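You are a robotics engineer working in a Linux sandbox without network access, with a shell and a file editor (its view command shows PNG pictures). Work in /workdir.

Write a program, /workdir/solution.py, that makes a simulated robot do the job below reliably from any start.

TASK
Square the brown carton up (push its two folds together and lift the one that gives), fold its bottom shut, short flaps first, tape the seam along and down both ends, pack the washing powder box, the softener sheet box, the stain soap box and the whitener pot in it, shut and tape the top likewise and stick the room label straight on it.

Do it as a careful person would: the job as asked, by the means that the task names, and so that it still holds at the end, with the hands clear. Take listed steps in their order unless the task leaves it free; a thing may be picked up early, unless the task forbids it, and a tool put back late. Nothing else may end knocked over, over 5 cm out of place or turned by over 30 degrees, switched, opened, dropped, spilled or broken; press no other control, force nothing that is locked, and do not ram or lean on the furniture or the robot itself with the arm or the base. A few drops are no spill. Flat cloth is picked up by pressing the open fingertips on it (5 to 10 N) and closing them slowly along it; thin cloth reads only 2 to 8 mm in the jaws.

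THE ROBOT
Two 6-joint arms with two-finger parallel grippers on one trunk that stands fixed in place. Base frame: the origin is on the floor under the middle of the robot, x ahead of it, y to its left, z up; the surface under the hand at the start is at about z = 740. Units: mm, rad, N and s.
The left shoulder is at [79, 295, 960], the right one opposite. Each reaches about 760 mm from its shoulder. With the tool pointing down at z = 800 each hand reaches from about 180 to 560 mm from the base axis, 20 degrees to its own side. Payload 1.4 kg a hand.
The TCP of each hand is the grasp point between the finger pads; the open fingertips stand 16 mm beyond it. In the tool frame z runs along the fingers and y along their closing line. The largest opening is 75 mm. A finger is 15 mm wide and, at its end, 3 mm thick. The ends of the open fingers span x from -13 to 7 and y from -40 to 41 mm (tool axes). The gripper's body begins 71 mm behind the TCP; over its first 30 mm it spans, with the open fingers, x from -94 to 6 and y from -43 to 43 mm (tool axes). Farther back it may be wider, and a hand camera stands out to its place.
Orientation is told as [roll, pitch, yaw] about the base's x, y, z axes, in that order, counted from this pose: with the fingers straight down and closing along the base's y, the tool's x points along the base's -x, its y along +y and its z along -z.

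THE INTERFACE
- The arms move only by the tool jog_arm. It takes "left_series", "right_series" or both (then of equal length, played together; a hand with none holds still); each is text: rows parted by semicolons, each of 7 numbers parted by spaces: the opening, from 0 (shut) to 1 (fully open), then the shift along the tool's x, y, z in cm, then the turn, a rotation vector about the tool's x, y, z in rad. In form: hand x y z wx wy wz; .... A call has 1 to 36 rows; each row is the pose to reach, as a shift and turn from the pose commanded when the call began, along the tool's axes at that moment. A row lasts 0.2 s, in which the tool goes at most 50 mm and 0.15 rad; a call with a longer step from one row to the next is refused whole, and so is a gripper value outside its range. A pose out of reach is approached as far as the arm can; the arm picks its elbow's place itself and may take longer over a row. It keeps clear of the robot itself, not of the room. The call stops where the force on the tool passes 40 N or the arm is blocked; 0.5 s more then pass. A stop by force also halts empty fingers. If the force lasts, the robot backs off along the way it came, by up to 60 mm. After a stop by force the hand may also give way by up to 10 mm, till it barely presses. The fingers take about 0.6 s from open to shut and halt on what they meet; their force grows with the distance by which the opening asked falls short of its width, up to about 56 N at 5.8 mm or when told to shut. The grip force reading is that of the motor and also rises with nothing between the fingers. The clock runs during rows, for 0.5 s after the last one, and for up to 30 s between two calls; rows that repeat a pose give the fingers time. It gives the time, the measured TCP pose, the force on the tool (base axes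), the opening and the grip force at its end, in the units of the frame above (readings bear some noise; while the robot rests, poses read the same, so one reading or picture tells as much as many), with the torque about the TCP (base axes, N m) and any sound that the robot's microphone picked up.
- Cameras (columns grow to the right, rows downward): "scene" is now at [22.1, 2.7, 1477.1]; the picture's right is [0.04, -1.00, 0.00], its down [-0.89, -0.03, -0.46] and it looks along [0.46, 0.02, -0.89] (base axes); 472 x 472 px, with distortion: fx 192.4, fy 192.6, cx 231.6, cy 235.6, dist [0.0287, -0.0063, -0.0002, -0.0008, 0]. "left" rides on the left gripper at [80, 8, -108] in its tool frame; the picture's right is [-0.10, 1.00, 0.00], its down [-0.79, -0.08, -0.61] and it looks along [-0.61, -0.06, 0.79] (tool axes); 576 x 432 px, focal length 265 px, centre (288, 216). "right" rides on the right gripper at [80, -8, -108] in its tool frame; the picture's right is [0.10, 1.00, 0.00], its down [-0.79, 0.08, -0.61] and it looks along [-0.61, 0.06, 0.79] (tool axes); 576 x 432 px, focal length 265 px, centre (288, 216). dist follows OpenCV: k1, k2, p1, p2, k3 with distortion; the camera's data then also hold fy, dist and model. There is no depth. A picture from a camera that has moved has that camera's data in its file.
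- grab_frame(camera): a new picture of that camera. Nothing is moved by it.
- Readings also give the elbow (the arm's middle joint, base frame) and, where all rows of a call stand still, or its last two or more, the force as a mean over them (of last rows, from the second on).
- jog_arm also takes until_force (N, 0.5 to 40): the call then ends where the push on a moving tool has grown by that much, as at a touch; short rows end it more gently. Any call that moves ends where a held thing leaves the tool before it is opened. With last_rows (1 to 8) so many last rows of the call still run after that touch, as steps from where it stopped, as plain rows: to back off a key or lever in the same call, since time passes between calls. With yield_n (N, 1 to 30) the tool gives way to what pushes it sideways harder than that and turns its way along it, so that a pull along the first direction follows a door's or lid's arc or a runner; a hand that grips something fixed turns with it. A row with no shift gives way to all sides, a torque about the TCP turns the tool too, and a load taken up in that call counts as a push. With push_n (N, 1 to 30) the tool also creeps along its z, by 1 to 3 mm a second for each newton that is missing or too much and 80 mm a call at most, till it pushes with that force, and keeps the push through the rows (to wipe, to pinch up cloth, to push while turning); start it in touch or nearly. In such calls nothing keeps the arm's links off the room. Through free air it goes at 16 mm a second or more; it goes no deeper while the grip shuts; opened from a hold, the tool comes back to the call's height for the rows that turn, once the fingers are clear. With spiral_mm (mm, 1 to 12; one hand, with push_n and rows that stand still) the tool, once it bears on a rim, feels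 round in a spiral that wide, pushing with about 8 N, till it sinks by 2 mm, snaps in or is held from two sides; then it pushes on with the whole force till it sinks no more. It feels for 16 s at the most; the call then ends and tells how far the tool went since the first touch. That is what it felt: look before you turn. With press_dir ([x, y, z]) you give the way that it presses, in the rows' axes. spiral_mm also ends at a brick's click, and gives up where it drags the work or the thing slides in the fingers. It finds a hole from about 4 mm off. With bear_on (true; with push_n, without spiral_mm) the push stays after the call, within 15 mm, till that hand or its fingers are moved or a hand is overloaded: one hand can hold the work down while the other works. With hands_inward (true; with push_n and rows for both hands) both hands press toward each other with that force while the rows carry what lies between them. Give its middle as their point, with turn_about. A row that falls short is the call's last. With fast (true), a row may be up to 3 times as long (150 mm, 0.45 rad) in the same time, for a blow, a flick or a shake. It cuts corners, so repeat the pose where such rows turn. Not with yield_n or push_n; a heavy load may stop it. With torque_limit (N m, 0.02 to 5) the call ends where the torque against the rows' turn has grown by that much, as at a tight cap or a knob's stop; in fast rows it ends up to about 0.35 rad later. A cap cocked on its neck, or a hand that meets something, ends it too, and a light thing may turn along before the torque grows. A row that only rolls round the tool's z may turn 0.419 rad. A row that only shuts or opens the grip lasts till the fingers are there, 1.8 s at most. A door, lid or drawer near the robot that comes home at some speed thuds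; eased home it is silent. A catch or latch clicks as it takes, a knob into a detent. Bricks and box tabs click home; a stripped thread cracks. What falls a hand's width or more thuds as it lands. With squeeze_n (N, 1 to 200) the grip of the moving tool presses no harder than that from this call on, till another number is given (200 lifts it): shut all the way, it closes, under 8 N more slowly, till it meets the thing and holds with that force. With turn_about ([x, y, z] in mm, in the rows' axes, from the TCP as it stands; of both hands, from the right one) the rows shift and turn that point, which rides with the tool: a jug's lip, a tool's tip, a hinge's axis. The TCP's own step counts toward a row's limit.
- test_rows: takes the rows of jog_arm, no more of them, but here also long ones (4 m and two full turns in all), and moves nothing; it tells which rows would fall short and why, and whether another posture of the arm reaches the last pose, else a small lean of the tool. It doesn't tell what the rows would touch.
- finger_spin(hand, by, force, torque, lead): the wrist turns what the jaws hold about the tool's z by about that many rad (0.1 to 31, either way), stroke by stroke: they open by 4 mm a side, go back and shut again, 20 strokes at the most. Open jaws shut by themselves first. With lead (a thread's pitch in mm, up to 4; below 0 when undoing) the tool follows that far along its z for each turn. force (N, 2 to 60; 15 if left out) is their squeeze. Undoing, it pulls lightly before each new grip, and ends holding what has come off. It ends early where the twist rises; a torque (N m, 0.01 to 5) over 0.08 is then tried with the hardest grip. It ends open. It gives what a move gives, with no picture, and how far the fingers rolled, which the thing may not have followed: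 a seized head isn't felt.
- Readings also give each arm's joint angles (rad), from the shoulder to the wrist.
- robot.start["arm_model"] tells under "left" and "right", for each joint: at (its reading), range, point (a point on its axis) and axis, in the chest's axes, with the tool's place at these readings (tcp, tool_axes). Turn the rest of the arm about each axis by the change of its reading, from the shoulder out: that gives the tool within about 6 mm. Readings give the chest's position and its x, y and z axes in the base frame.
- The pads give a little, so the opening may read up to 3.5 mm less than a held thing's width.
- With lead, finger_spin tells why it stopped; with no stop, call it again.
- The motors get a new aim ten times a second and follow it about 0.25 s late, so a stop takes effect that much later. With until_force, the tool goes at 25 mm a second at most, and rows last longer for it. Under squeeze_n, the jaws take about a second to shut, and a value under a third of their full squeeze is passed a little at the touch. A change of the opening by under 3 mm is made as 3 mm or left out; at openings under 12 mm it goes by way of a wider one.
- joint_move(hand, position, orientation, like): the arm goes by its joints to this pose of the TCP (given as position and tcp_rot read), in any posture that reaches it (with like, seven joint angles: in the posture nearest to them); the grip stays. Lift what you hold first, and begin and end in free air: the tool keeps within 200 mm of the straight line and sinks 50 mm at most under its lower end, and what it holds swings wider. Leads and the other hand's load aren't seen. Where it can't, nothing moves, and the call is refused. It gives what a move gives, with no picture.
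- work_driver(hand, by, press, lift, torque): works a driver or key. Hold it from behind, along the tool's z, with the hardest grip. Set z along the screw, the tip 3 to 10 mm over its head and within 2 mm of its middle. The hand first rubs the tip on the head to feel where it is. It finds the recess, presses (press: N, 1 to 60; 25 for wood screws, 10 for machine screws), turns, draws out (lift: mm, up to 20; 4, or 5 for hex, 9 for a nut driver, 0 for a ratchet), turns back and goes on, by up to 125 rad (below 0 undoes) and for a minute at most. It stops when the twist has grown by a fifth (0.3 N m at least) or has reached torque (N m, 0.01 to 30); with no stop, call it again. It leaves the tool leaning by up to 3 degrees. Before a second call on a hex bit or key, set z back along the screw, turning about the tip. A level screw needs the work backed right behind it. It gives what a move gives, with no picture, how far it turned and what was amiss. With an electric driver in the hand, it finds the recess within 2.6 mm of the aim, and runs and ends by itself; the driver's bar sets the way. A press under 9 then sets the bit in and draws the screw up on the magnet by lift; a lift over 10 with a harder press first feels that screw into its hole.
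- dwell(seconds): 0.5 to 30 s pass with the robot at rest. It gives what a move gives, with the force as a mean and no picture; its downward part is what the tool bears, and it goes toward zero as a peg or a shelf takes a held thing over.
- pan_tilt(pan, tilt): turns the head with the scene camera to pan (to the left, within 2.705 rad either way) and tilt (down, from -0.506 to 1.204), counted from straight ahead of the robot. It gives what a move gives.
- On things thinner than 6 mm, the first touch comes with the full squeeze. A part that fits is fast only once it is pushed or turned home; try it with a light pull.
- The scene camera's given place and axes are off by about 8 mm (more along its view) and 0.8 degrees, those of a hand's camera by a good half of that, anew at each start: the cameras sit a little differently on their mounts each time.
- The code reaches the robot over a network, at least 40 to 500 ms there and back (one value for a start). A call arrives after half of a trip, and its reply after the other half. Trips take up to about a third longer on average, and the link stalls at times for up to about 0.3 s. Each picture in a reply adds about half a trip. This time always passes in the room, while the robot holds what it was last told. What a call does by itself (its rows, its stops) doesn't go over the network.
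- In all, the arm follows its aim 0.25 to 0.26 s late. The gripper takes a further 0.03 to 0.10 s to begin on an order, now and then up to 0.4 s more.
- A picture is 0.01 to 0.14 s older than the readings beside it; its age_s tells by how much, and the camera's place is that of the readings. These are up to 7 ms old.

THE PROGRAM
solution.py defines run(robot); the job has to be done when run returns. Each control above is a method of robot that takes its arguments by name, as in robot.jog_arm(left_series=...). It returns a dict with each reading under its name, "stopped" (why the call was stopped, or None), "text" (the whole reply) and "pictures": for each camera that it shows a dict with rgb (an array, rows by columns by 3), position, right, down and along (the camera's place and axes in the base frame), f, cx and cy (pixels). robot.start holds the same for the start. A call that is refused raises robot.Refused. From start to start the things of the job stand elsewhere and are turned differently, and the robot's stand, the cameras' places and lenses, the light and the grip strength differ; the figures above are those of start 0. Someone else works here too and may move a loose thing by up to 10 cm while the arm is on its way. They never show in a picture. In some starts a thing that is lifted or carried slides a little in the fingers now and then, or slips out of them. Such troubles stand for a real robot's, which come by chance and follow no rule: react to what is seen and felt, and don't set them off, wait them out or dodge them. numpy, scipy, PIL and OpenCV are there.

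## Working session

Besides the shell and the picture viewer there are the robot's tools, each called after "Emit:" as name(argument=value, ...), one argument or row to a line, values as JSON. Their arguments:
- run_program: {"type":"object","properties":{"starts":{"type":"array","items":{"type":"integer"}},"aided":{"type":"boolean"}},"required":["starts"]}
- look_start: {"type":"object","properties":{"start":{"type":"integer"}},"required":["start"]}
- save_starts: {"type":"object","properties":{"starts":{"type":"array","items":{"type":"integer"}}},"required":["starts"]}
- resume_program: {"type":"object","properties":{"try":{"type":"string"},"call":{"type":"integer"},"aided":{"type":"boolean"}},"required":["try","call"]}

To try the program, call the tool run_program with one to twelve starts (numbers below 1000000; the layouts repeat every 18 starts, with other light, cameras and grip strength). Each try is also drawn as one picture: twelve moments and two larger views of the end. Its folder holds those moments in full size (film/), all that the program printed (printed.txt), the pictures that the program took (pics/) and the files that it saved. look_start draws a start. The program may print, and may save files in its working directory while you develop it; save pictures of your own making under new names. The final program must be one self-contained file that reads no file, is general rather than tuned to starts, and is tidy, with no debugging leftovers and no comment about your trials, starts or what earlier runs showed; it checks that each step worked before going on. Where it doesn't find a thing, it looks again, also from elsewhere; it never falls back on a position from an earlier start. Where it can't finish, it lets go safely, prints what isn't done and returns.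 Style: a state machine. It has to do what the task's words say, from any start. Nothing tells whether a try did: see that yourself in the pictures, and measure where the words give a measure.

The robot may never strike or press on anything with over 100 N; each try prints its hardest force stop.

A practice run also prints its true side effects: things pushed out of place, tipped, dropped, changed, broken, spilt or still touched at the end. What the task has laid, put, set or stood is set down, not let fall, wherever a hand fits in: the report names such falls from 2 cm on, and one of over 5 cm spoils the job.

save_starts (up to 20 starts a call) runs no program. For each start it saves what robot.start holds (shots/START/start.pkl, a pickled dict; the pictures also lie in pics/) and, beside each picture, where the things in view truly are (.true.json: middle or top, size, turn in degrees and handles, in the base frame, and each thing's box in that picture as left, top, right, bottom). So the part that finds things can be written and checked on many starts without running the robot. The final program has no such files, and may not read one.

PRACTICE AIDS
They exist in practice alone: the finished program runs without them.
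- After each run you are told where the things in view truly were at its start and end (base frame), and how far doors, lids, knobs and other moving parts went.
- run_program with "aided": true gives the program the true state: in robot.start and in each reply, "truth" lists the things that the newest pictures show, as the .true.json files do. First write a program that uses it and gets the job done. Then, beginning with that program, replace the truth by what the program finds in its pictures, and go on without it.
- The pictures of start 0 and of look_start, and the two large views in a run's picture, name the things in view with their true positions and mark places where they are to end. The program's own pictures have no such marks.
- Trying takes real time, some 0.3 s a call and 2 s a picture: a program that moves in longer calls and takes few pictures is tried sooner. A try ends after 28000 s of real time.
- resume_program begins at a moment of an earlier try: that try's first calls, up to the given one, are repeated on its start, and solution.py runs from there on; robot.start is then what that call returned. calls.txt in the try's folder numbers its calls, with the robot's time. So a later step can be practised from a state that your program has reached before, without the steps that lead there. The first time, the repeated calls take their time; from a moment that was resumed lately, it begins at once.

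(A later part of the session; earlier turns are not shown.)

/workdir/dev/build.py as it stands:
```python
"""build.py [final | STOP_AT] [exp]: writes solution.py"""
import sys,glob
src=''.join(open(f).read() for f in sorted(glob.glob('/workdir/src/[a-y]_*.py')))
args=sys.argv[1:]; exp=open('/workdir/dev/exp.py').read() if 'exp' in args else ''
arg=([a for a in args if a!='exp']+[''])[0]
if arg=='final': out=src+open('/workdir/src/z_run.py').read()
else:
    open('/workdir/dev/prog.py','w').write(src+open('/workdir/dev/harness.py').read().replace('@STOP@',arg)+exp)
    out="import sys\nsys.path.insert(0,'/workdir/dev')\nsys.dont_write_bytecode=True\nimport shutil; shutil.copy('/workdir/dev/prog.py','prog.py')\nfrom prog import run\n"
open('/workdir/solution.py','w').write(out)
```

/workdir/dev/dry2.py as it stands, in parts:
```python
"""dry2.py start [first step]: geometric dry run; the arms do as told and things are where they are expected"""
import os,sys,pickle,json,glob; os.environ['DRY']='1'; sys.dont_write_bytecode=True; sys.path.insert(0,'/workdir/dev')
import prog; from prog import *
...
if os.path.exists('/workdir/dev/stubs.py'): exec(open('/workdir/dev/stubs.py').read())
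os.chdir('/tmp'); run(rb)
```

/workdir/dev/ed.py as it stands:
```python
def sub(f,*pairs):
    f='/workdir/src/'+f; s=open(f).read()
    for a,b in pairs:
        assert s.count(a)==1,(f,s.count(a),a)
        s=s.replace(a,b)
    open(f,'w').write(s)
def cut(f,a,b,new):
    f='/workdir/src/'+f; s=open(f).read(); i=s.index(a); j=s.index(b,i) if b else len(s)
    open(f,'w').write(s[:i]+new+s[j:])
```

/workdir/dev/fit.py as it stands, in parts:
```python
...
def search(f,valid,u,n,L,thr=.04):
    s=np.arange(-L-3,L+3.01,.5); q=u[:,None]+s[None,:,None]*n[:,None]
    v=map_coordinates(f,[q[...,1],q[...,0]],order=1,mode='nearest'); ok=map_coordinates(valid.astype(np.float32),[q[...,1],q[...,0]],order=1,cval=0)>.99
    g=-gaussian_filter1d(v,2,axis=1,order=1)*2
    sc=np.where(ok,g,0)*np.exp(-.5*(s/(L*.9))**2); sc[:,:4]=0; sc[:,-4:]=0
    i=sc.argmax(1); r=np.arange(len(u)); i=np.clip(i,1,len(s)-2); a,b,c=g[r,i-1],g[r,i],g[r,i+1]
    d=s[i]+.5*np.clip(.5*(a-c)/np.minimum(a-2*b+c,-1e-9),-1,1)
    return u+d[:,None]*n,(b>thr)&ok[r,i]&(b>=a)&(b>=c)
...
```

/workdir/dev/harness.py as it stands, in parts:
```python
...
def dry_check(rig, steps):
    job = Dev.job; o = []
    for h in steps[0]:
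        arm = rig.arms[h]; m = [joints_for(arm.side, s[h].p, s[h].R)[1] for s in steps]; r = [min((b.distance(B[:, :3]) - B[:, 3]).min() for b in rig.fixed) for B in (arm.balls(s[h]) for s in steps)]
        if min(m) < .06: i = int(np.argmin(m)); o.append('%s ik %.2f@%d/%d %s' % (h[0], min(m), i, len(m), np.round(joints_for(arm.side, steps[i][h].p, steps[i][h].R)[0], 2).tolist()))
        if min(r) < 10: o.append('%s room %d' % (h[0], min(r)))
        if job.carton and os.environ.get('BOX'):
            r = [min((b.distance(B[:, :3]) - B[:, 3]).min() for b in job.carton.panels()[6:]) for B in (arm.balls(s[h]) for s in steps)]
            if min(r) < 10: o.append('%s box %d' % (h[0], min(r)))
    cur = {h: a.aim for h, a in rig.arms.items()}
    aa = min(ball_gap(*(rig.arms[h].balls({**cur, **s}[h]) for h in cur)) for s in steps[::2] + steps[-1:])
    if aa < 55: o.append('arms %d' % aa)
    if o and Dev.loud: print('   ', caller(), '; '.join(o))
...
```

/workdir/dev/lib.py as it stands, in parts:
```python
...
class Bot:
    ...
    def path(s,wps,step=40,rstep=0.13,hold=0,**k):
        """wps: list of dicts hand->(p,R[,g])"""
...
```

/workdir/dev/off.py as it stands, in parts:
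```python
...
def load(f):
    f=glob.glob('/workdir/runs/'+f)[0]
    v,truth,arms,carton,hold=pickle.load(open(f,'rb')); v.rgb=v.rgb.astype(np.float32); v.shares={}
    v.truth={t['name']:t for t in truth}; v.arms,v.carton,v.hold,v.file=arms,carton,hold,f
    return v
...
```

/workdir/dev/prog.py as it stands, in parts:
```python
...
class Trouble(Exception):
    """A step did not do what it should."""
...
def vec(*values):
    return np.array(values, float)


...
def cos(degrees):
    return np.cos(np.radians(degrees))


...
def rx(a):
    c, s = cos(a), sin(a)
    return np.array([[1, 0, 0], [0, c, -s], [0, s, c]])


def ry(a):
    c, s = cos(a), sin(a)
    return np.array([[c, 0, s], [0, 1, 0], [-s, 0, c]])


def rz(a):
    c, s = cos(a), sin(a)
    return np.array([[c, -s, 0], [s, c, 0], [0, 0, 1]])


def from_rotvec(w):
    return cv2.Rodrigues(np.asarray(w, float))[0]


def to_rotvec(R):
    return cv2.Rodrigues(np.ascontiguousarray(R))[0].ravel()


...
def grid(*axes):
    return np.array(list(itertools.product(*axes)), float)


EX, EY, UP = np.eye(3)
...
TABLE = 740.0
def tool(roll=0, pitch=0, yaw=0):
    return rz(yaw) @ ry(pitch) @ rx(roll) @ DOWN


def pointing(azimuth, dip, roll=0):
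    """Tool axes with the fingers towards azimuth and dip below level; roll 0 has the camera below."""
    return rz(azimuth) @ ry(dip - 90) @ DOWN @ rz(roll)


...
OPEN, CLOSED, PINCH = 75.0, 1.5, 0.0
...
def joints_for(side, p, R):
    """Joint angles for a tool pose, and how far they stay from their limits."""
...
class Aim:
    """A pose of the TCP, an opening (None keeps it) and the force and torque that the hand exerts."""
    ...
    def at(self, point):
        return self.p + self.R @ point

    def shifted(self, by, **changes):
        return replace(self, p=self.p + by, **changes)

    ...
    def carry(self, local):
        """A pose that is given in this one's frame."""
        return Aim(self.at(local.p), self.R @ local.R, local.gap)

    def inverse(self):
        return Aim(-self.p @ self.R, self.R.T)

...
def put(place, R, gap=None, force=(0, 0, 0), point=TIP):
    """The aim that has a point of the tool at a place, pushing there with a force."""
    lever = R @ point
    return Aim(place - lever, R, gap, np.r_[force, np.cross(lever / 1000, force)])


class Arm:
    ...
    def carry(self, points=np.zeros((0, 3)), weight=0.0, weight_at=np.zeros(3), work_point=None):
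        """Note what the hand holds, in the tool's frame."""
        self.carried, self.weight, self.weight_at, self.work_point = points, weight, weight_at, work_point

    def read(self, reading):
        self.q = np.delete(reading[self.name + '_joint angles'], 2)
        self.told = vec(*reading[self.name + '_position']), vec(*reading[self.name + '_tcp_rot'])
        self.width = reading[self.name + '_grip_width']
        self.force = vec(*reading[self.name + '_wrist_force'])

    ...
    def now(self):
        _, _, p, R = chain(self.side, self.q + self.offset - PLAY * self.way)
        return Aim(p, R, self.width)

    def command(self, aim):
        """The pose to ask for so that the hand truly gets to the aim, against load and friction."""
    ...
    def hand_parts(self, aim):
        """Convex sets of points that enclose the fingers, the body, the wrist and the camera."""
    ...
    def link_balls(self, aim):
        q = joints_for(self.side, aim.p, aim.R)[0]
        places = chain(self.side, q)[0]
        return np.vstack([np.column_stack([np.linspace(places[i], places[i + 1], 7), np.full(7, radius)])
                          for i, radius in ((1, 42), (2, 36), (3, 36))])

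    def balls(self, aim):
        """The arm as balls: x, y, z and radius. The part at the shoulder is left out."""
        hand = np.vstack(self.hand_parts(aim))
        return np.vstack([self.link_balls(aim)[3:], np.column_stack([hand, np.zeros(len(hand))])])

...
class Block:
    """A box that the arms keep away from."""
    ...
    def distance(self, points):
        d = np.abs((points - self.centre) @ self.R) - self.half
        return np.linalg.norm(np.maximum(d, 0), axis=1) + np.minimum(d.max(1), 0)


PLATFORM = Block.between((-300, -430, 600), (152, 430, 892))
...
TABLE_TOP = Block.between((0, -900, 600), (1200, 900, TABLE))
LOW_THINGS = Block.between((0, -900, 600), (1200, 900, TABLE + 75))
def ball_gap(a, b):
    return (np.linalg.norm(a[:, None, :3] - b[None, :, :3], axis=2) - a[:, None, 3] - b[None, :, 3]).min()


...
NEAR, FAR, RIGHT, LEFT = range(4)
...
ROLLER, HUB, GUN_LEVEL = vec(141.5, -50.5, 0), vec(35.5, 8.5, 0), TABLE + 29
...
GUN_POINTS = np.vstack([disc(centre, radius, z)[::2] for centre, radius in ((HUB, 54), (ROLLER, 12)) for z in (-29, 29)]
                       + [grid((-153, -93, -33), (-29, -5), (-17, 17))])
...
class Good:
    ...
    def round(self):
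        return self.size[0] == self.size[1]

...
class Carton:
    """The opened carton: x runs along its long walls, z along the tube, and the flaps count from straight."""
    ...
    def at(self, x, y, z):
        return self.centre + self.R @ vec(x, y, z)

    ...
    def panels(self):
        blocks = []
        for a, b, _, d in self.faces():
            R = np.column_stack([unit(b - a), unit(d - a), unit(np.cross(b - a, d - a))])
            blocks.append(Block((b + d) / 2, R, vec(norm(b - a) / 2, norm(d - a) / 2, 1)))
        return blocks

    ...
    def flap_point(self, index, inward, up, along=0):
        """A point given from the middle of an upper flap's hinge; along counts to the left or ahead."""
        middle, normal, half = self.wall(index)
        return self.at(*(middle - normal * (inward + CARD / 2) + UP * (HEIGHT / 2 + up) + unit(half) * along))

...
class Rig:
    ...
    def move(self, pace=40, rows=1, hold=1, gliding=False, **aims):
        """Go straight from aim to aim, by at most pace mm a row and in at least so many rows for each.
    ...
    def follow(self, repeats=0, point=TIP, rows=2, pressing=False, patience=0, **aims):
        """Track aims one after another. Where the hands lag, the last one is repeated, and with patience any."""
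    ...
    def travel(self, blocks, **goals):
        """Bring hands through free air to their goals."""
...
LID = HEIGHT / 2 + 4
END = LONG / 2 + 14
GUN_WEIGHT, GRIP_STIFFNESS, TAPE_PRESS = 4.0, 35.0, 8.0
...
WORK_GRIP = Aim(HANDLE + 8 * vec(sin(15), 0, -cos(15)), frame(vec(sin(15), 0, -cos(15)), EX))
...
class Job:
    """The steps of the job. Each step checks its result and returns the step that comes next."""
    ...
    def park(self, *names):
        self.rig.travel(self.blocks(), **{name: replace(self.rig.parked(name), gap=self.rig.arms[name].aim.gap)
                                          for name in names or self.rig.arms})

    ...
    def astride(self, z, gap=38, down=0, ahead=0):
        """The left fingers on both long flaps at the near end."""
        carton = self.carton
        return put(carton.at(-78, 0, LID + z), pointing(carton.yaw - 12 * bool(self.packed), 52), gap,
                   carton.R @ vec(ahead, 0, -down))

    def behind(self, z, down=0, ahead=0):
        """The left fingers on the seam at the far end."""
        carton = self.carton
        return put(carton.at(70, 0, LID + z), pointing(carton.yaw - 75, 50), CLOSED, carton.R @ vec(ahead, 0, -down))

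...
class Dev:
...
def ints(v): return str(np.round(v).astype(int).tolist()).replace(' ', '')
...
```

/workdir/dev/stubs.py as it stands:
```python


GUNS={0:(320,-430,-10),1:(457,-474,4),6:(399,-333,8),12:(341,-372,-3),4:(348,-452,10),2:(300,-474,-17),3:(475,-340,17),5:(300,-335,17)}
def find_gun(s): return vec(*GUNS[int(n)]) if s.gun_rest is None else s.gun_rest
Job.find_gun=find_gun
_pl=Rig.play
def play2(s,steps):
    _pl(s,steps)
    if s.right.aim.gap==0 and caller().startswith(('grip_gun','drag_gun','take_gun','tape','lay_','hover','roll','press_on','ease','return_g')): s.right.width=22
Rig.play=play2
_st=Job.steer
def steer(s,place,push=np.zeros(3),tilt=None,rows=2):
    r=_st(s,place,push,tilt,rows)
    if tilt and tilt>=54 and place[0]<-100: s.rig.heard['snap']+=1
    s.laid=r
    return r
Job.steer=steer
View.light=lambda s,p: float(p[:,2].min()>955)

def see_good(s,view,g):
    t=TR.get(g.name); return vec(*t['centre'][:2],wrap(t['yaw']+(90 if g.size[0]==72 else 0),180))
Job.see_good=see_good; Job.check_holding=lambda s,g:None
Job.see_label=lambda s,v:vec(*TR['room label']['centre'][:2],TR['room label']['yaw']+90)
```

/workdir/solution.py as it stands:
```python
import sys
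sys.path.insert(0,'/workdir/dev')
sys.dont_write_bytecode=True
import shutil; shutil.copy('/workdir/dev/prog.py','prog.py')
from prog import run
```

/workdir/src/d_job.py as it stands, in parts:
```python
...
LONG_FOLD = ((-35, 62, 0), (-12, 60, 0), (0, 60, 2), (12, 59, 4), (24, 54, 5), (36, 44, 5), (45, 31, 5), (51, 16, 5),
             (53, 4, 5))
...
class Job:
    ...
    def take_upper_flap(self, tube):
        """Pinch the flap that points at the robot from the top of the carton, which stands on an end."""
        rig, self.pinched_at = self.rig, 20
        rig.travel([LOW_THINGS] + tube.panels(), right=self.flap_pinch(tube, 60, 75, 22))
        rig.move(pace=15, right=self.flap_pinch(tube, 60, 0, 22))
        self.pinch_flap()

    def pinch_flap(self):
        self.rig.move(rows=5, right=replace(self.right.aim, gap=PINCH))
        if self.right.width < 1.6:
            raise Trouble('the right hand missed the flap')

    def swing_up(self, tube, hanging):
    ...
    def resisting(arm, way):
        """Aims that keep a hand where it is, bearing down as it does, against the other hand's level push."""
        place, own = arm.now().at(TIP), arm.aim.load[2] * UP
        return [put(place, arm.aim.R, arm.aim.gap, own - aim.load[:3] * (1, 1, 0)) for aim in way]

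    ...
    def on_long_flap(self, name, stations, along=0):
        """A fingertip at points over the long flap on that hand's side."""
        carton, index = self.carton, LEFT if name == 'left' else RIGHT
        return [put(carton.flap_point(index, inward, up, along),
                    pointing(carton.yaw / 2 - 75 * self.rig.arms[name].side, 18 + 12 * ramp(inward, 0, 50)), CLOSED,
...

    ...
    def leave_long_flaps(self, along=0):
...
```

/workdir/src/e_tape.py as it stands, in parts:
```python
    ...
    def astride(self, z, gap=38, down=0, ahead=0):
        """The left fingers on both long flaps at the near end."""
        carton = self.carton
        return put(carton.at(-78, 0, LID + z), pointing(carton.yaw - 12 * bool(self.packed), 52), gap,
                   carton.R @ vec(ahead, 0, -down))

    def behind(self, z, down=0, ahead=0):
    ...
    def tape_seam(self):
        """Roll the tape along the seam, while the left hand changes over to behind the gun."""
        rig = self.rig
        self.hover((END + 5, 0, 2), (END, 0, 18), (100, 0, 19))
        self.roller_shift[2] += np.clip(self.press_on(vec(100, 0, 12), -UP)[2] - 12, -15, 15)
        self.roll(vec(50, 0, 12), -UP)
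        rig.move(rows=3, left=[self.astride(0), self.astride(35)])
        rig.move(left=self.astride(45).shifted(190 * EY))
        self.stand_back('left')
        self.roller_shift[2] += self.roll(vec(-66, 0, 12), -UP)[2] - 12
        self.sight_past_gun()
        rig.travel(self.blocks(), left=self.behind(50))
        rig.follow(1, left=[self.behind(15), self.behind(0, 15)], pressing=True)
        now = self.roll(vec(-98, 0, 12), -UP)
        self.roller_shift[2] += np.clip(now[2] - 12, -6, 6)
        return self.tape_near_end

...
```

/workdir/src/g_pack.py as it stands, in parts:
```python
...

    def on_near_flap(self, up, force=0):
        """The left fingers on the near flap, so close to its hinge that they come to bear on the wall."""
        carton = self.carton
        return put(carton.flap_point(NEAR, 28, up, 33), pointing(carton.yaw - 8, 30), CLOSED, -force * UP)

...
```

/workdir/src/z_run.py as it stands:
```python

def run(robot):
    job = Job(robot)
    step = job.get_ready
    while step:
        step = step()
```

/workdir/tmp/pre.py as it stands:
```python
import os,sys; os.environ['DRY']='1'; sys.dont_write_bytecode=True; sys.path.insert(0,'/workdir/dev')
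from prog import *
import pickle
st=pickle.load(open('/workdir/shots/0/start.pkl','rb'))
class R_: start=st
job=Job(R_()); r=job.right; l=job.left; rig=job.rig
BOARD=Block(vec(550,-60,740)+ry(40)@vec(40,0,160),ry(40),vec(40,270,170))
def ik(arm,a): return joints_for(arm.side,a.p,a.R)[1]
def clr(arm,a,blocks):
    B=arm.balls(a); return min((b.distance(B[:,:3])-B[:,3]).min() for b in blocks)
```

```bash
cd /workdir && cat > tmp/toptape.py <<'E'
exec(open('/workdir/tmp/pre.py').read())
hold=WORK_GRIP.inverse(); job.hold=hold; job.packed=[1]
r.carry(hold.p + GUN_POINTS @ hold.R.T, GUN_WEIGHT, hold.at(20 * EX), hold.at(ROLLER))
def board(x): return Block(vec(x,-60,740)+ry(40)@vec(40,0,160),ry(40),vec(40,270,170))
def cmd(arm,a):
    arm.way=np.zeros(6); arm.turned_at=joints_for(arm.side,a.p,a.R)[0]; return Aim(*arm.command(a),22)
def parts(arm,a):
    P=arm.hand_parts(a); L=arm.link_balls(a)[3:]
    d=[PLATFORM.distance(p).min() for p in P[:5]]+[(PLATFORM.distance(L[:,:3])-L[:,3]).min()]
    d=np.array(d)-(20,20,25,25,7,15)
    return d
def ev(x,y,yaw):
    job.carton=Carton(vec(x,y,TABLE+LID),rz(yaw),upper=(90,)*4,lower=(90,)*4); ra=job.roller_at
    far=[ra(vec(END+24,0,30),tilt=74),ra(vec(END+24,0,-20)),ra(vec(END+18,0,-50)),ra(vec(END,0,-54),-8*EX),ra(vec(END,0,-13),-8*EX),ra(vec(END,0,18)),ra(vec(100,0,12),-8*UP)]
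    near=[ra(vec(-98,0,12),-8*UP),ra(vec(-END-6,0,8)),ra(vec(-END-7,0,-13)),ra(vec(-END,0,-54),8*EX),ra(vec(-END,0,-54),8*EX,49),ra(vec(-END-18,0,-40),tilt=60),ra(vec(-END-18,0,45),tilt=65)]
    ikf=min(ik(r,a) for a in far); ikn=min(ik(r,a) for a in near)
    D=np.array([parts(r,cmd(r,a)) for a in near]); 
    G=min(PLATFORM.distance(r.hand_parts(a)[5]).min() for a in near)
    b=min(clr(r,a,[board(538)]) for a in far); t=min(clr(r,a,[TABLE_TOP]) for a in far+near)
    left=[job.astride(0,38,15,5),job.astride(0,38,15,-5),job.behind(0,15,-6),job.behind(50),job.astride(80,60)]
    Dl=np.array([parts(l,cmd(l,a)) for a in left])
    return '%5.2f/%5.2f p%3d%s%d g%3d b%3d|%4.2f %3d'%(ikf,ikn,D.min(),'ffbwcl'[D.min(0).argmin()],D.min(1).argmin(),G,b,min(ik(l,a) for a in left),Dl.min())
for yaw in (0,-15,-30,-45):
  for y in (-80,-20,30):
    print('%4d %4d '%(yaw,y),'   '.join(ev(x,y,yaw) for x in (385,410,435,460)))
E
python tmp/toptape.py
```

```text
   0  -80   0.28/-0.19 p  8f0 g 13 b 19|0.81 -49    0.27/-0.20 p  6f0 g 24 b  0|0.82 -36    0.03/-0.20 p 13b0 g 41 b-18|0.49 -29   -0.38/-0.18 p 17b0 g 58 b-37|0.15  -7
   0  -20   0.35/-0.11 p 10f0 g 13 b 19|0.92 -41    0.34/-0.10 p  8f0 g 24 b  0|0.93 -30    0.12/-0.08 p 12b0 g 41 b-18|0.85 -29   -0.28/-0.04 p 16b0 g 58 b-37|0.59  -9
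   0   30   0.43/ 0.07 p 11f0 g 13 b 19|0.80 -35    0.41/ 0.07 p 10f0 g 24 b  0|0.86 -33    0.02/ 0.09 p 13b0 g 41 b-18|0.86 -22   -0.36/ 0.12 p 17b0 g 58 b-37|0.77 -13
 -15  -80   0.41/-0.00 p  0b3 g 13 b 20|0.62 -38    0.41/-0.01 p  9b3 g 26 b  1|0.29 -27    0.41/-0.01 p 18b3 g 44 b-18|-0.04 -15    0.40/ 0.01 p 20b0 g 60 b-37|-0.39   6
 -15  -20   0.52/ 0.22 p  2b3 g 13 b 20|0.77 -35    0.51/ 0.21 p 11b3 g 26 b  1|0.68 -21    0.51/ 0.22 p 18b3 g 44 b-18|0.40 -20    0.50/ 0.23 p 22b0 g 60 b-37|0.04   1
 -15   30   0.62/ 0.41 p  5b3 g 13 b 20|0.66 -29    0.60/ 0.40 p 14b3 g 26 b  1|0.68 -27    0.59/ 0.39 p 18b0 g 44 b-18|0.58 -14    0.58/ 0.39 p 22b0 g 60 b-37|0.31  -3
 -30  -80   0.60/ 0.32 p-11b3 g 24 b 32|0.06 -19    0.59/ 0.33 p -8b3 g 41 b 13|-0.27 -10    0.59/ 0.34 p  0b3 g 60 b -5|-0.61  11    0.59/ 0.36 p 22b3 g 71 b-24|-0.95  28
 -30  -20   0.73/ 0.53 p -9b3 g 24 b 32|0.47 -21    0.72/ 0.51 p -4b3 g 41 b 13|0.19 -13    0.71/ 0.49 p  2b3 g 60 b -5|-0.17   5    0.70/ 0.49 p 26b3 g 71 b-24|-0.53  28
 -30   30   0.84/ 0.62 p -7b3 g 24 b 32|0.48 -25    0.83/ 0.60 p -2b3 g 41 b 13|0.37  -9    0.81/ 0.59 p 10b3 g 60 b -5|0.13   1    0.80/ 0.58 p 29b3 g 71 b-24|-0.25  24
 -45  -80   0.76/ 0.52 p -9b3 g 50 b 49|-0.50  10    0.81/ 0.59 p -3b3 g 68 b 30|-0.83  27    0.81/ 0.60 p 14b3 g 84 b 10|-1.17  27    0.81/ 0.59 p 31w3 g103 b -8|-1.51  26
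 -45  -20   0.79/ 0.53 p -7b3 g 50 b 49|-0.06   3    0.89/ 0.59 p  0b3 g 68 b 30|-0.35  25    0.96/ 0.64 p 20b3 g 84 b 10|-0.71  32    0.95/ 0.70 p 34w3 g103 b -8|-1.07  32
 -45   30   0.85/ 0.53 p -3b3 g 50 b 49|0.14  -2    0.95/ 0.58 p  5b3 g 68 b 30|-0.15  21    1.06/ 0.63 p 25b3 g 84 b 10|-0.39  37    1.06/ 0.69 p 37w3 g103 b -8|-0.76  36
```

```bash
cd /workdir && cat > dev/exp.py <<'E'

def run(robot):
    global LOG
    LOG = open('log.txt', 'w'); job = Dev.job = Job(robot); rig = job.rig; rng = np.random.default_rng(int(robot.start['left_position'][0]))
    rig.unsure.update(rig.arms); job.park(); out = []
    for name in ('right', 'left'):
        arm = rig.arms[name]; s = arm.side
        rig.travel([], **{name: Aim(vec(400, 60 * s, 930), tool(0, -30, -30 * s), 22.)})
        n = 0
        while n < 130:
            k = rng.random()
            if k < .4 and name == 'right':
                R = rz(rng.uniform(-35, 0)) @ ry(rng.uniform(25, 60)) @ rx(90) @ WORK_GRIP.R @ from_rotvec(rng.normal(0, .1, 3))
            else: R = pointing(-s * rng.uniform(-20, 100), rng.uniform(15, 100), rng.uniform(-90, 90))
            p = vec(400, s * rng.uniform(-80, 330), rng.uniform(770, 900)); d = -EX
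            def cl(p):
                a = Aim(p, R, 22.); L = arm.link_balls(a)[3:]
                return min(PLATFORM.distance(np.vstack(arm.hand_parts(a))).min(), (PLATFORM.distance(L[:, :3]) - L[:, 3]).min())
            xs = np.arange(420, 120, -3.); c = np.array([cl(vec(x, *p[1:])) for x in xs])
            if c.min() > -8 or c[0] < 45: continue
            j = int(np.argmax(c < -8)); xs = xs[max(0, j - 34):j + 1]
            if min(joints_for(s, vec(x, *p[1:]), R)[1] for x in xs) < .1: continue
            p0, R0 = arm.sent
            rows = '; '.join(' '.join('%.5f' % v for v in (22 / 75, *((vec(x, *p[1:]) - p0) @ R0 / 10), *to_rotvec(R0.T @ R))) for x in xs)
            try: t = robot.test_rows(**{name + '_series': rows})['text']
            except robot.Refused as e: t = 'REFUSED ' + str(e)
            out.append((name, xs, p, R, t)); n += 1
            if n < 3: print(t[:500])
        job.park(name)
    pickle.dump(out, open('probe.pkl', 'wb'))
E
python dev/build.py exp
```

```text
(no output)
```

Emit:
run_program(
  starts=[4],
  aided=true,
)

```text
start 4: the program ran to its end; ended at 60 s after 267 calls; force stops 0; side effects: none; picture: runs/117_start4/film.png
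truly, at the start (base frame, mm): brown carton middle [338.0, -48.0, 742.0], turned -110.0 degrees; washing powder box middle [328.0, 229.0, 760.0], turned 9.0 degrees; brown carton inside top [299.0, -34.0, 818.0], turned -110.0 degrees; softener sheet box middle [315.0, 313.0, 757.0], turned 9.0 degrees; stain soap box middle [259.0, 397.0, 757.0], turned 9.0 degrees; whitener pot middle [344.0, 410.0, 764.0], turned 9.0 degrees; room label middle [580.0, -457.0, 815.0], turned -79.0 degrees; brown carton left wall middle [350.0, -15.0, 748.0], turned to 2.0 degrees (shut 90.0, open 0.0); brown carton back wall middle [287.0, -189.0, 751.0], turned to 178.0 degrees (shut 90.0, open 0.0); brown carton front bottom flap middle [257.0, -19.0, 742.0], turned to 0.0 degrees (shut 90.0, open 0.0); brown carton left bottom flap middle [273.0, 13.0, 748.0], turned to 0.0 degrees (shut 90.0, open 0.0); brown carton front top flap middle [419.0, -78.0, 742.0], turned to 0.0 degrees (shut 90.0, open 0.0); brown carton left top flap middle [428.0, -43.0, 748.0], turned to 0.0 degrees (shut 90.0, open 0.0); brown carton back bottom flap middle [206.0, -160.0, 751.0], turned to 0.0 degrees (shut 90.0, open 0.0); brown carton back top flap middle [368.0, -219.0, 751.0], turned to 0.0 degrees (shut 90.0, open 0.0); goods tray middle [315.0, 316.0, 746.0], turned 9.0 degrees
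truly, at the end (base frame, mm): brown carton middle [338.0, -48.0, 742.0], turned -110.0 degrees; washing powder box middle [328.0, 229.0, 760.0], turned 9.0 degrees; brown carton inside top [299.0, -34.0, 818.0], turned -110.0 degrees; softener sheet box middle [315.0, 313.0, 757.0], turned 9.0 degrees; stain soap box middle [259.0, 397.0, 757.0], turned 9.0 degrees; whitener pot middle [344.0, 410.0, 764.0], turned 9.0 degrees; room label middle [580.0, -457.0, 815.0], turned -79.0 degrees; red tape gun middle [348.0, -452.0, 769.0], turned -9.0 degrees; goods tray middle [315.0, 316.0, 746.0], turned 9.0 degrees; brown carton right top flap middle [353.0, -250.0, 744.0], turned to -0.0 degrees (shut 90.0, open 0.0); brown carton right wall middle [275.0, -222.0, 744.0], turned to 2.0 degrees (shut 90.0, open 0.0); brown carton back top flap middle [368.0, -219.0, 751.0], turned to 0.0 degrees (shut 90.0, open 0.0); brown carton back wall middle [287.0, -189.0, 751.0], turned to 178.0 degrees (shut 90.0, open 0.0); brown carton back bottom flap middle [206.0, -160.0, 751.0], turned to 0.0 degrees (shut 90.0, open 0.0); label feeder middle [606.0, -452.0, 777.0], turned -79.0 degrees
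truly, parts that move: brown carton left wall turns from 90 (shut) to 0 (open) degrees: 2 at the start, 2 to 2 on the way, 2 at the end; brown carton back wall turns from 90 (shut) to 0 (open) degrees: 178 at the start, 178 to 178 on the way, 178 at the end; brown carton front bottom flap turns from 90 (shut) to 0 (open) degrees: 0 at the start, 0 to 0 on the way, 0 at the end; brown carton left bottom flap turns from 90 (shut) to 0 (open) degrees: 0 at the start, 0 to 0 on the way, 0 at the end; brown carton front top flap turns from 90 (shut) to 0 (open) degrees: 0 at the start, 0 to 0 on the way, 0 at the end; brown carton left top flap turns from 90 (shut) to 0 (open) degrees: 0 at the start, 0 to 0 on the way, 0 at the end; brown carton back bottom flap turns from 90 (shut) to 0 (open) degrees: 0 at the start, 0 to 0 on the way, 0 at the end; brown carton back top flap turns from 90 (shut) to 0 (open) degrees: 0 at the start, 0 to 0 on the way, 0 at the end
right hand would fall short: row 33, 34, 35 (row 33: the arm would meet the robot's body; short by 5.0 mm and 0.0 rad; no clear posture reaches the last pose from here; it does with the tool turned by [-0.227, 0.122, -0.087] rad about the base axes)
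every row is in reach
left hand would fall short: row 35 (row 35: the arm would meet the robot's body; short by 4.0 mm and 0.0 rad; no clear posture reaches the last pose from here; it does with the tool turned by [0.0, 0.227, -0.122] rad about the base axes)
left hand would fall short: row 33, 34, 35 (row 33: the arm would meet the robot's body; short by 5.0 mm and 0.0 rad; no clear posture reaches the last pose from here)
```

```bash
cd /workdir && cat > tmp/probe.py <<'E'
exec(open('/workdir/tmp/pre.py').read())
import re
out=pickle.load(open('/workdir/runs/117_start4/probe.pkl','rb')); rows=[]
for name,xs,p,R,t in out:
    arm=rig.arms[name]; m=re.search(r'row (\d+): ([^;]*); short by ([\d.]+)',t)
    if m and 'body' not in m.group(2): continue
    x=xs[int(m.group(1))-1]+float(m.group(3)) if m else xs[-1]
    first=m and int(m.group(1))==1
    a=Aim(vec(x,*p[1:]),R,22.); P=arm.hand_parts(a); L=arm.link_balls(a)[3:]
    d=[PLATFORM.distance(q).min() for q in P]+[(PLATFORM.distance(L[:,:3])-L[:,3]).min()]
    k=int(np.argmin(d)); 
    rows.append(('ffbwcl'[k],int(d[k]),bool(m),first,name[0],ints(d),int(p[1]),int(p[2]),ints(100*R[0]),ints(100*R[2])))
from collections import defaultdict
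g=defaultdict(list)
for r_ in rows: g[r_[0]].append(r_[1] if r_[2] else '<%d'%r_[1])
for k,v in g.items(): print(k,sorted([x for x in v if not isinstance(x,str)]),sum(isinstance(x,str) for x in v),'never')
for r_ in sorted(rows,key=lambda r:-r[1])[:25]: print(*r_)
E
python tmp/probe.py
```

```text
b [-6, -5, -5, -5, -4, -3, -3, -2, -2, -2, -1, 0, 0, 0, 0, 0, 0, 0, 0, 1, 1, 2, 2, 2, 2, 3, 3, 3, 3, 4, 4, 4, 4, 5, 5, 7, 8, 9, 9, 10, 14, 20] 14 never
c [-6, -4, -3, -3, -3, -3, -2, -1, 0, 0, 0, 1, 1, 1, 2, 2, 2, 3, 3, 3, 3, 4, 4, 4, 4, 4, 5, 5, 5, 5, 5, 5, 6, 6, 6, 6, 7, 7, 7, 7, 7, 7, 8, 8, 8, 8, 8, 8, 10, 14, 16, 19, 25, 29, 50] 50 never
l [-6, 7] 4 never
f [-6, -6, -4, -4, -4, -3, -3, -3, -3, -3, -3, -2, -2, -2, -1, -1, -1, 0, 0, 0, 0, 1, 1, 1, 1, 1, 1, 1, 2, 2, 2, 3, 4, 4, 4, 4, 6, 6, 6, 6, 7, 8, 9, 9, 9, 9, 11, 11, 11, 11, 12, 12, 12, 13, 21, 34, 38, 50, 54, 57] 31 never
w [0] 1 never
f 57 True False l [57,66,68,124,73,143] 325 870 [-98,-22,4] [0,-15,-99]
f 54 True False r [55,56,65,115,57,134] -295 870 [-100,-7,6] [-8,31,-95]
c 50 True False r [86,86,89,129,50,147] -259 872 [-97,-3,23] [-23,16,-96]
f 50 True False l [53,50,69,120,77,141] 250 867 [-99,10,-3] [3,0,-100]
f 38 True False l [66,38,50,108,69,129] 199 888 [-68,65,35] [-19,31,-93]
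f 34 True False r [57,35,43,102,57,123] -299 864 [-81,57,15] [-12,10,-99]
c 29 True False r [75,55,53,98,29,114] -321 827 [-91,41,7] [-3,11,-99]
c 25 True False l [72,80,72,108,26,124] 278 841 [-97,-14,20] [-19,-11,-98]
f 21 True False r [22,50,25,83,44,104] -247 838 [-79,-61,2] [-2,0,-100]
b 20 True False l [24,51,20,75,34,95] 286 832 [-81,-57,9] [-2,-13,-99]
c 19 True False r [64,55,54,90,19,102] -188 867 [-96,2,27] [-20,60,-77]
c 16 True False l [70,68,69,97,17,113] 264 828 [-99,4,17] [-17,-6,-98]
b 14 True False r [15,47,14,73,35,94] -259 839 [-71,-68,17] [-11,-13,-99]
c 14 True False l [64,43,41,86,15,102] 255 827 [-88,43,18] [-19,3,-98]
f 13 True False r [14,54,21,71,52,90] -168 891 [-22,-69,69] [-15,-67,-72]
f 12 True False r [25,12,32,90,67,110] 56 847 [-83,53,-17] [16,-7,-99]
f 12 True False l [12,18,21,77,50,97] 89 834 [-97,-23,-9] [9,1,-100]
f 12 True False l [12,12,28,69,40,89] 223 819 [-99,0,-17] [17,3,-99]
f 11 True False r [12,14,33,87,64,107] -178 850 [-99,-8,-7] [7,-3,-100]
f 11 True False r [30,11,78,130,105,147] -322 898 [-75,66,0] [0,0,-100]
f 11 True False r [11,26,50,105,79,124] -306 865 [-80,-58,-16] [12,11,-99]
f 11 True False l [15,12,23,77,52,97] 72 837 [-99,13,-8] [9,1,-100]
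b 10 True False l [61,17,10,25,45,43] 311 782 [-3,100,-3] [6,-3,-100]
c 10 True True l [68,67,69,103,11,117] 173 898 [-79,31,52] [-61,-39,-69]
b 9 True False r [25,67,9,46,114,61] -264 780 [41,-90,-14] [1,16,-99]
```

```bash
cd /workdir && cat > tmp/toptape2.py <<'E'
exec(open('/workdir/tmp/toptape.py').read().split('def ev')[0])
def dense(parts):
    o=[]
    for p in parts:
        i,j=np.triu_indices(len(p),1); o+= [p,(p[i]+p[j])/2]
    return np.vstack(o)
from scipy.spatial import cKDTree
for x in (385,410):
 for X,dip,az in ((-78,52,-12),(-78,62,-12),(-78,70,-12),(-70,70,-12),(-78,78,-12),(-78,62,-30),(-78,70,-30),(-60,62,-12),(-78,70,0)):
    c=job.carton=Carton(vec(x,-20,TABLE+LID),rz(-20),upper=(90,)*4,lower=(90,)*4); ra=job.roller_at
    def astride(z,gap=38,down=0,ahead=0): return put(c.at(X,0,LID+z),pointing(c.yaw+az,dip),gap,c.R@vec(ahead,0,-down))
    left=[astride(0,38,15,6),astride(0,38,15,0),astride(0),astride(80,60)]
    Dl=np.array([parts(l,cmd(l,a)) for a in left])+(20,20,25,25,7,15)
    o=[]
    for gx in (50,65):
        g=ra(vec(gx,0,12),-8*UP)
        gun=cKDTree(dense(r.hand_parts(g)[5:])).query(dense(l.hand_parts(left[1])))[0].min()
        keep=r.carried; r.carried=keep[:0]
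        aa=min(ball_gap(l.balls(cmd(l,a)),r.balls(cmd(r,g))) for a in (left[1],astride(35))); r.carried=keep
        o+=[gun,aa]
    print(x,X,dip,az,'ik',np.round([ik(l,a) for a in left],2),'plat',ints(Dl.min(1)),'ffbwcl'[Dl.min(0).argmin()],'gun/arm',ints(o))
E
python tmp/toptape2.py
```

```text
385 -78 52 -12 ik [0.8 0.8 0.8 1. ] plat [-3,-17,12,74] c gun/arm [59,38,77,55]
385 -78 62 -12 ik [1.  1.  1.  0.9] plat [19,8,29,99] c gun/arm [42,17,60,35]
385 -78 70 -12 ik [1.  1.  1.  0.7] plat [39,26,52,119] c gun/arm [27,7,45,21]
385 -70 70 -12 ik [1.  1.  1.  0.7] plat [46,31,57,123] c gun/arm [20,2,37,15]
385 -78 78 -12 ik [0.8 0.8 0.8 0.5] plat [60,48,75,139] c gun/arm [14,5,31,8]
385 -78 62 -30 ik [1.  1.  1.  0.9] plat [51,23,56,113] c gun/arm [34,12,51,29]
385 -78 70 -30 ik [1.  1.  1.  0.7] plat [68,47,73,131] c gun/arm [21,5,38,16]
385 -60 62 -12 ik [1.1 1.1 1.1 0.9] plat [36,10,43,108] c gun/arm [25,7,42,18]
385 -78 70 0 ik [0.9 0.9 0.9 0.6] plat [26,16,47,115] c gun/arm [34,7,52,19]
410 -78 52 -12 ik [0.9 0.9 0.9 1.1] plat [20,-7,37,81] c gun/arm [59,38,77,54]
410 -78 62 -12 ik [1.1 1.1 1.1 0.9] plat [44,15,50,111] c gun/arm [42,16,60,35]
410 -78 70 -12 ik [0.9 0.9 0.9 0.7] plat [62,41,70,132] c gun/arm [27,6,45,21]
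410 -70 70 -12 ik [0.9 0.9 0.9 0.7] plat [70,46,76,136] c gun/arm [20,3,37,14]
410 -78 78 -12 ik [0.7 0.7 0.7 0.5] plat [84,65,92,143] c gun/arm [14,5,31,8]
410 -78 62 -30 ik [1.1 1.1 1.1 0.9] plat [75,45,79,127] c gun/arm [34,12,51,29]
410 -78 70 -30 ik [1.  1.  1.  0.7] plat [92,66,94,147] c gun/arm [21,4,38,16]
410 -60 62 -12 ik [1.1 1.1 1.1 0.8] plat [60,29,65,119] c gun/arm [25,6,42,18]
410 -78 70 0 ik [0.9 0.9 0.9 0.6] plat [50,30,60,126] c gun/arm [34,7,52,19]
```

```bash
cd /workdir && cat > tmp/toptape2.py <<'E'
exec(open('/workdir/tmp/toptape.py').read().split('def ev')[0])
def dense(parts):
    o=[]
    for p in parts:
        i,j=np.triu_indices(len(p),1); o+= [p,(p[i]+p[j])/2]
    return np.vstack(o)
from scipy.spatial import cKDTree
for x,yaw in ((378,-18),):
 for X,dip,az,roll in grid((-78,-90),(50,56,62),(-25,-40),(0,-20,20)):
    c=job.carton=Carton(vec(x,-20,TABLE+LID),rz(yaw),upper=(90,)*4,lower=(90,)*4); ra=job.roller_at
    def astride(z,gap=38,down=0,ahead=0): return put(c.at(X,0,LID+z),pointing(c.yaw+az,dip,roll),gap,c.R@vec(ahead,0,-down))
    left=[astride(0,38,15,6),astride(0,38,15,0),astride(0),astride(80,60)]
    Dl=np.array([parts(l,cmd(l,a)) for a in left])+(20,20,25,25,7,15)
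    o=[]
    for gx in (50,70):
        g=ra(vec(gx,0,12),-8*UP)
        gun=cKDTree(dense(r.hand_parts(g)[5:])).query(dense(l.hand_parts(left[1])))[0].min()
        keep=r.carried; r.carried=keep[:0]
        aa=min(ball_gap(l.balls(cmd(l,a)),r.balls(cmd(r,g))) for a in (left[1],astride(35))); r.carried=keep
        o+=[gun,aa]
    print(ints((X,dip,az,roll)),'ik %.1f'%min(ik(l,a) for a in left),'plat',ints(Dl.min(1)[:3]),'ffbwcl'[Dl.min(0).argmin()],'gun/arm',ints(o),'y',ints(100*left[0].R[:,1]@c.R))
E
python tmp/toptape2.py
```

```text
[-78,50,-25,0] ik 0.7 plat [4,-22,22] c gun/arm [55,40,78,63] y [42,91,0]
[-78,50,-25,-20] ik 0.7 plat [-15,-24,1] c gun/arm [63,35,87,62] y [16,96,-22]
[-78,50,-25,20] ik 0.7 plat [30,6,50] c gun/arm [59,33,84,59] y [63,74,22]
[-78,50,-40,0] ik 0.7 plat [37,10,55] c gun/arm [48,28,71,53] y [64,77,0]
[-78,50,-40,-20] ik 0.7 plat [12,-14,27] c gun/arm [54,36,76,62] y [40,89,-22]
[-78,50,-40,20] ik 0.7 plat [58,31,77] b gun/arm [61,33,85,58] y [80,55,22]
[-78,56,-25,0] ik 0.8 plat [14,-4,25] c gun/arm [45,28,68,51] y [42,91,0]
[-78,56,-25,-20] ik 0.8 plat [-4,-9,11] c gun/arm [54,23,77,50] y [14,97,-19]
[-78,56,-25,20] ik 0.8 plat [42,15,54] c gun/arm [49,22,73,46] y [65,73,19]
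[-78,56,-40,0] ik 0.8 plat [47,20,58] c gun/arm [40,16,63,42] y [64,77,0]
[-78,56,-40,-20] ik 0.8 plat [22,-1,32] c gun/arm [43,25,65,51] y [39,90,-19]
[-78,56,-40,20] ik 0.8 plat [68,40,84] b gun/arm [52,21,76,47] y [82,54,19]
[-78,62,-25,0] ik 0.9 plat [27,12,37] c gun/arm [35,15,59,39] y [42,91,0]
[-78,62,-25,-20] ik 0.9 plat [9,1,28] c gun/arm [43,15,67,40] y [12,98,-16]
[-78,62,-25,20] ik 0.9 plat [55,28,63] c gun/arm [41,10,64,36] y [67,72,16]
[-78,62,-40,0] ik 0.9 plat [61,33,65] c gun/arm [31,9,55,32] y [64,77,0]
[-78,62,-40,-20] ik 0.9 plat [36,15,42] c gun/arm [32,17,54,41] y [37,91,-16]
[-78,62,-40,20] ik 0.9 plat [79,51,90] b gun/arm [44,13,68,39] y [84,53,16]
[-90,50,-25,0] ik 0.7 plat [-6,-20,10] c gun/arm [65,50,89,75] y [42,91,0]
[-90,50,-25,-20] ik 0.7 plat [-26,-29,-8] c gun/arm [74,46,98,73] y [16,96,-22]
[-90,50,-25,20] ik 0.7 plat [19,-4,38] c gun/arm [71,44,96,70] y [63,74,22]
[-90,50,-40,0] ik 0.7 plat [26,0,44] c gun/arm [58,39,82,64] y [64,77,0]
[-90,50,-40,-20] ik 0.7 plat [1,-17,16] c gun/arm [65,47,87,73] y [40,89,-22]
[-90,50,-40,20] ik 0.7 plat [47,21,66] b gun/arm [72,43,97,70] y [80,55,22]
[-90,56,-25,0] ik 0.8 plat [3,-6,14] c gun/arm [55,37,79,62] y [42,91,0]
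[-90,56,-25,-20] ik 0.8 plat [-14,-20,8] c gun/arm [64,34,88,61] y [14,97,-19]
[-90,56,-25,20] ik 0.8 plat [31,5,42] c gun/arm [60,32,84,57] y [65,73,19]
[-90,56,-40,0] ik 0.8 plat [36,10,46] c gun/arm [51,27,74,54] y [64,77,0]
[-90,56,-40,-20] ik 0.8 plat [10,0,21] c gun/arm [54,37,76,62] y [39,90,-19]
[-90,56,-40,20] ik 0.8 plat [57,30,73] b gun/arm [63,31,88,59] y [82,54,19]
[-90,62,-25,0] ik 0.9 plat [16,4,28] c gun/arm [46,25,69,50] y [42,91,0]
[-90,62,-25,-20] ik 0.9 plat [-1,-7,24] c gun/arm [55,25,79,51] y [12,98,-16]
[-90,62,-25,20] ik 0.9 plat [44,20,52] c gun/arm [51,22,75,46] y [67,72,16]
[-90,62,-40,0] ik 0.9 plat [50,24,54] c gun/arm [42,17,66,43] y [64,77,0]
[-90,62,-40,-20] ik 0.9 plat [24,12,34] c gun/arm [43,26,66,51] y [37,91,-16]
[-90,62,-40,20] ik 0.9 plat [68,41,79] b gun/arm [55,23,79,50] y [84,53,16]
```

```bash
cd /workdir && cat > tmp/e1.py <<'E'
import sys; sys.path.insert(0,'/workdir/dev')
from ed import *
cut('g_pack.py','    def on_near_flap(',None,'''    def over_left_wall(self, up, gap, force=0):
        """The left fingers on both sides of the left long flap, so that the inner one comes onto the near flap."""
        carton = self.carton
        return put(carton.flap_point(LEFT, 0, up, -62), carton.R @ tool(0, -8), gap, -force * UP)

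    def fold_long_top_flaps(self):
        """Fold the long flaps one by one. The other hand keeps what is folded down and the carton in its place."""
        rig, along = self.rig, -60
        way = self.on_long_flap('right', LONG_FOLD + ((45, 4, 10), (42, 4, 16)), along)
        rig.travel([LOW_THINGS] + self.carton.panels(), left=self.over_left_wall(100, 64), right=way.pop(0))
        rig.move(pace=25, hold=0, left=self.over_left_wall(50, 64))
        rig.follow(1, left=[self.over_left_wall(up, 64, force) for up, force in ((30, 0), (12, 3), (-5, 4))])
        self.pinch_flap(self.left)
        rig.follow(right=way[:-2], left=self.resisting(self.left, way[:-2]), patience=1)
        rig.follow(right=way[-2:], left=self.resisting(self.left, way[-2:]), pressing=True)
        free = replace(self.left.now(), gap=45)
        rig.move(rows=3, hold=0, left=free)
        rig.move(pace=25, hold=0, left=free.shifted(105 * UP))
        self.carton = replace(self.carton, upper=(90, 90, 90, 0))
        way = self.on_long_flap('left', LONG_FOLD, along)
        rig.travel([LOW_THINGS] + self.carton.panels(), left=way.pop(0))
        rig.follow(1, left=way, right=self.resisting(self.right, way), patience=1)
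        return self.leave_long_flaps(along)
''')
sub('g_pack.py',('        self.pinch_flap()\n','        self.pinch_flap(self.right)\n'))
sub('d_job.py',('        self.pinch_flap()\n','        self.pinch_flap(self.right)\n'),
('''    def pinch_flap(self):
        self.rig.move(rows=5, right=replace(self.right.aim, gap=PINCH))
        if self.right.width < 1.6:
            raise Trouble('the right hand missed the flap')
''','''    def pinch_flap(self, arm):
        self.rig.move(rows=5, **{arm.name: replace(arm.aim, gap=PINCH)})
        if arm.width < 1.6:
            raise Trouble(f'the {arm.name} hand missed the flap')
'''))
sub('e_tape.py',('''        """The left fingers on both long flaps at the near end."""
        carton = self.carton
        return put(carton.at(-78, 0, LID + z), pointing(carton.yaw - 12 * bool(self.packed), 52), gap,
                   carton.R @ vec(ahead, 0, -down))
''','''        """The left fingers on both long flaps at the near end. Low down, the camera has to clear the robot."""
        carton = self.carton
        turn, dip = (35, 58) if self.packed else (0, 52)
        return put(carton.at(-78, 0, LID + z), pointing(carton.yaw - turn, dip), gap / cos(turn),
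                   carton.R @ vec(ahead, 0, -down))
'''),('self.roll(vec(50, 0, 12), -UP)','self.roll(vec(70 if self.packed else 50, 0, 12), -UP)'))
s=open('/workdir/dev/harness.py').read()
s=s.replace('''        if min(r) < 10: o.append('%s room %d' % (h[0], min(r)))
''','''        if min(r) < 10: o.append('%s room %d' % (h[0], min(r)))
        ghost = copy.copy(arm); ghost.carried = arm.carried[:0]; C = [Aim(*ghost.command(s[h]), s[h].gap) for s in steps]
        r = [(PLATFORM.distance(B[:, :3]) - B[:, 3]).min() for B in map(ghost.balls, C)]
        if min(r) < 14: o.append('%s cmd %d' % (h[0], min(r)))
''')
open('/workdir/dev/harness.py','w').write(s)
s=open('/workdir/dev/dry2.py').read()
s=s.replace("os.chdir('/tmp'); run(rb)","""if os.environ.get('CK'):
    f=glob.glob('/workdir/runs/'+os.environ['CK']+'*.pkl')[0]; _i=Job.__init__
    def init(s,robot):
        _i(s,robot); name,_,state,rg=pickle.load(open(f,'rb')); rg['robot']=robot; s.rig.__dict__.update(rg); s.__dict__.update(state); s.left,s.right=s.rig.left,s.rig.right
        s.get_ready=getattr(s,name)
    Job.__init__=init
os.chdir('/tmp'); run(rb)""")
open('/workdir/dev/dry2.py','w').write(s)
E
python tmp/e1.py && python dev/build.py && for s in 9 16 4; do echo -- $s; BOX=1 CK=116_start$s/ck_*fold_long_top python dev/dry2.py 4 2>&1 | cut -c1-200 | uniq | head -30; done
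```

```text
-- 9
    fold_long:1970 l box 5
    pinch_fla:1293 l box 0
    fold_long:1972 r box 3; l box 0
    fold_long:1972 r box 0; l box 0
    fold_long:1972 r box 2; l box 0
    fold_long:1972 r box 0; l box 0
    fold_long:1972 r box 5; l box 0
    fold_long:1972 r box 1; l box 0
    fold_long:1973 r box 0; l box 0
    fold_long:1975 l box 5
    plan fold_long:1979 ['left'] spare -5
    fold_long:1980 l box 2; r cmd 10; r box 0
    fold_long:1980 l box 0; r box 0
    fold_long:1980 l box 0; r box 0; arms 53
    fold_long:1980 l box 2; r box 0; arms 41
    fold_long:1980 l box 0; r cmd 11; r box 0; arms 37
    leave_lon:1436 l box 0; arms 53
    tape_far_:1671 arms 43
    tape_far_:1672 l box 1; arms 46
    tape_far_:1672 l box 0; arms 48
    tape_far_:1672 l box 0; arms 54
    tape_far_:1672 l box 0
    press_on:1615 l box 1
    press_on:1616 l box 1
    roll:1630 l box 1
    roll:1630 r box 7; l box 1
    roll:1630 r box 1; l box 1
    ease:1622 r box 1; l box 1
    hover:1609 r box 5
    hover:1609 r box 7
-- 16
    fold_long:1970 l box 5
    pinch_fla:1293 l box 0
    fold_long:1972 r box 3; l box 0
    fold_long:1972 r box 0; l box 0
    fold_long:1972 r box 2; l box 0
    fold_long:1972 r box 0; l box 0
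    fold_long:1972 r box 5; l box 0
    fold_long:1972 r box 0; l box 0
    fold_long:1973 r box 0; l box 0
    fold_long:1973 r cmd 13; r box 0; l box 0
    fold_long:1975 l box 5
    plan fold_long:1979 ['left'] spare -5
    fold_long:1980 l box 2; r cmd 8; r box 0
    fold_long:1980 l box 0; r box 0
    fold_long:1980 l box 0; r box 0; arms 53
    fold_long:1980 l box 1; r cmd 13; r box 0; arms 41
    fold_long:1980 l box 0; r cmd 9; r box 0; arms 37
    leave_lon:1436 l box 0; arms 53
    tape_far_:1671 arms 43
    tape_far_:1672 l box 1; arms 46
    tape_far_:1672 l box 0; arms 48
    tape_far_:1672 l box 0; arms 54
    tape_far_:1672 l box 0
    press_on:1615 l box 1
    press_on:1616 l box 1
    roll:1630 l box 1
    roll:1630 r box 7; l box 1
    roll:1630 r box 1; l box 1
    ease:1622 r box 1; l box 1
    hover:1609 r box 5
-- 4
    fold_long:1970 l box 5
    pinch_fla:1293 l box 0
    fold_long:1972 r box 3; l box 0
    fold_long:1972 r box 0; l box 0
    fold_long:1972 r box 2; l box 0
    fold_long:1972 r box 0; l box 0
    fold_long:1972 r box 5; l box 0
    fold_long:1972 r box 0; l box 0
    fold_long:1973 r box 0; l box 0
    fold_long:1975 l box 5
    plan fold_long:1979 ['left'] spare -5
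    fold_long:1980 l box 2; r box 0
    fold_long:1980 l box 0; r box 0
    fold_long:1980 l box 0; r box 0; arms 53
    fold_long:1980 l box 2; r box 0; arms 41
    fold_long:1980 l box 0; r box 0; arms 37
    leave_lon:1436 l box 0; arms 53
    tape_far_:1671 arms 43
    tape_far_:1672 l box 1; arms 46
    tape_far_:1672 l box 0; arms 48
    tape_far_:1672 l box 0; arms 54
    tape_far_:1672 l box 0
    press_on:1615 l box 1
    press_on:1616 l box 1
    roll:1630 l box 1
    roll:1630 r box 7; l box 1
    roll:1630 r box 1; l box 1
    ease:1622 r box 1; l box 1
    hover:1609 r box 5
    hover:1609 r box 7
```

```bash
cd /workdir && sed -i 's/rig, along = self.rig, -60/rig, along = self.rig, -35/' src/g_pack.py && python dev/build.py && for s in 9 16; do echo -- $s; CK=116_start$s/ck_*fold_long_top python dev/dry2.py 4 2>&1 | cut -c1-200 | uniq | head -30; done
```

```text
-- 9
    plan fold_long:1979 ['left'] spare -8
    fold_long:1980 arms 53
    fold_long:1980 arms 41
    fold_long:1980 arms 37
    leave_lon:1436 arms 53
    tape_far_:1671 arms 43
    tape_far_:1672 arms 46
    tape_far_:1672 arms 48
    tape_far_:1672 arms 54
    hover:1609 r room -3
    hover:1609 r room -15
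    hover:1609 r room -16
    press_on:1615 r room -13
    press_on:1616 r room -8
    roll:1630 r room -6
    roll:1630 r room -6; r cmd 7
    tape_near:1713 r room 0
    drag_gun:1492 r room 8; r cmd 8
fold_long_top_flaps@0 take_gun@31 tape_far_end@39 tape_seam@57 tape_near_end@82 lay_gun_down@99 return_gun@106 end@116 clock 206 real 3  
-- 16
    fold_long:1980 arms 53
    fold_long:1980 arms 41
    fold_long:1980 arms 37
    leave_lon:1436 arms 53
    tape_far_:1671 arms 43
    tape_far_:1672 arms 46
    tape_far_:1672 arms 48
    tape_far_:1672 arms 54
    hover:1609 r room 4
    hover:1609 r room -13
    hover:1609 r room -14
    press_on:1615 r room -10
    press_on:1616 r room -4
    roll:1630 r room -3
    roll:1630 r room -3; r cmd 12
    roll:1630 r room -3; r cmd 6
    tape_near:1713 r room 9
fold_long_top_flaps@0 take_gun@32 tape_far_end@40 tape_seam@58 tape_near_end@83 lay_gun_down@100 return_gun@106 end@116 clock 208 real 3  
```

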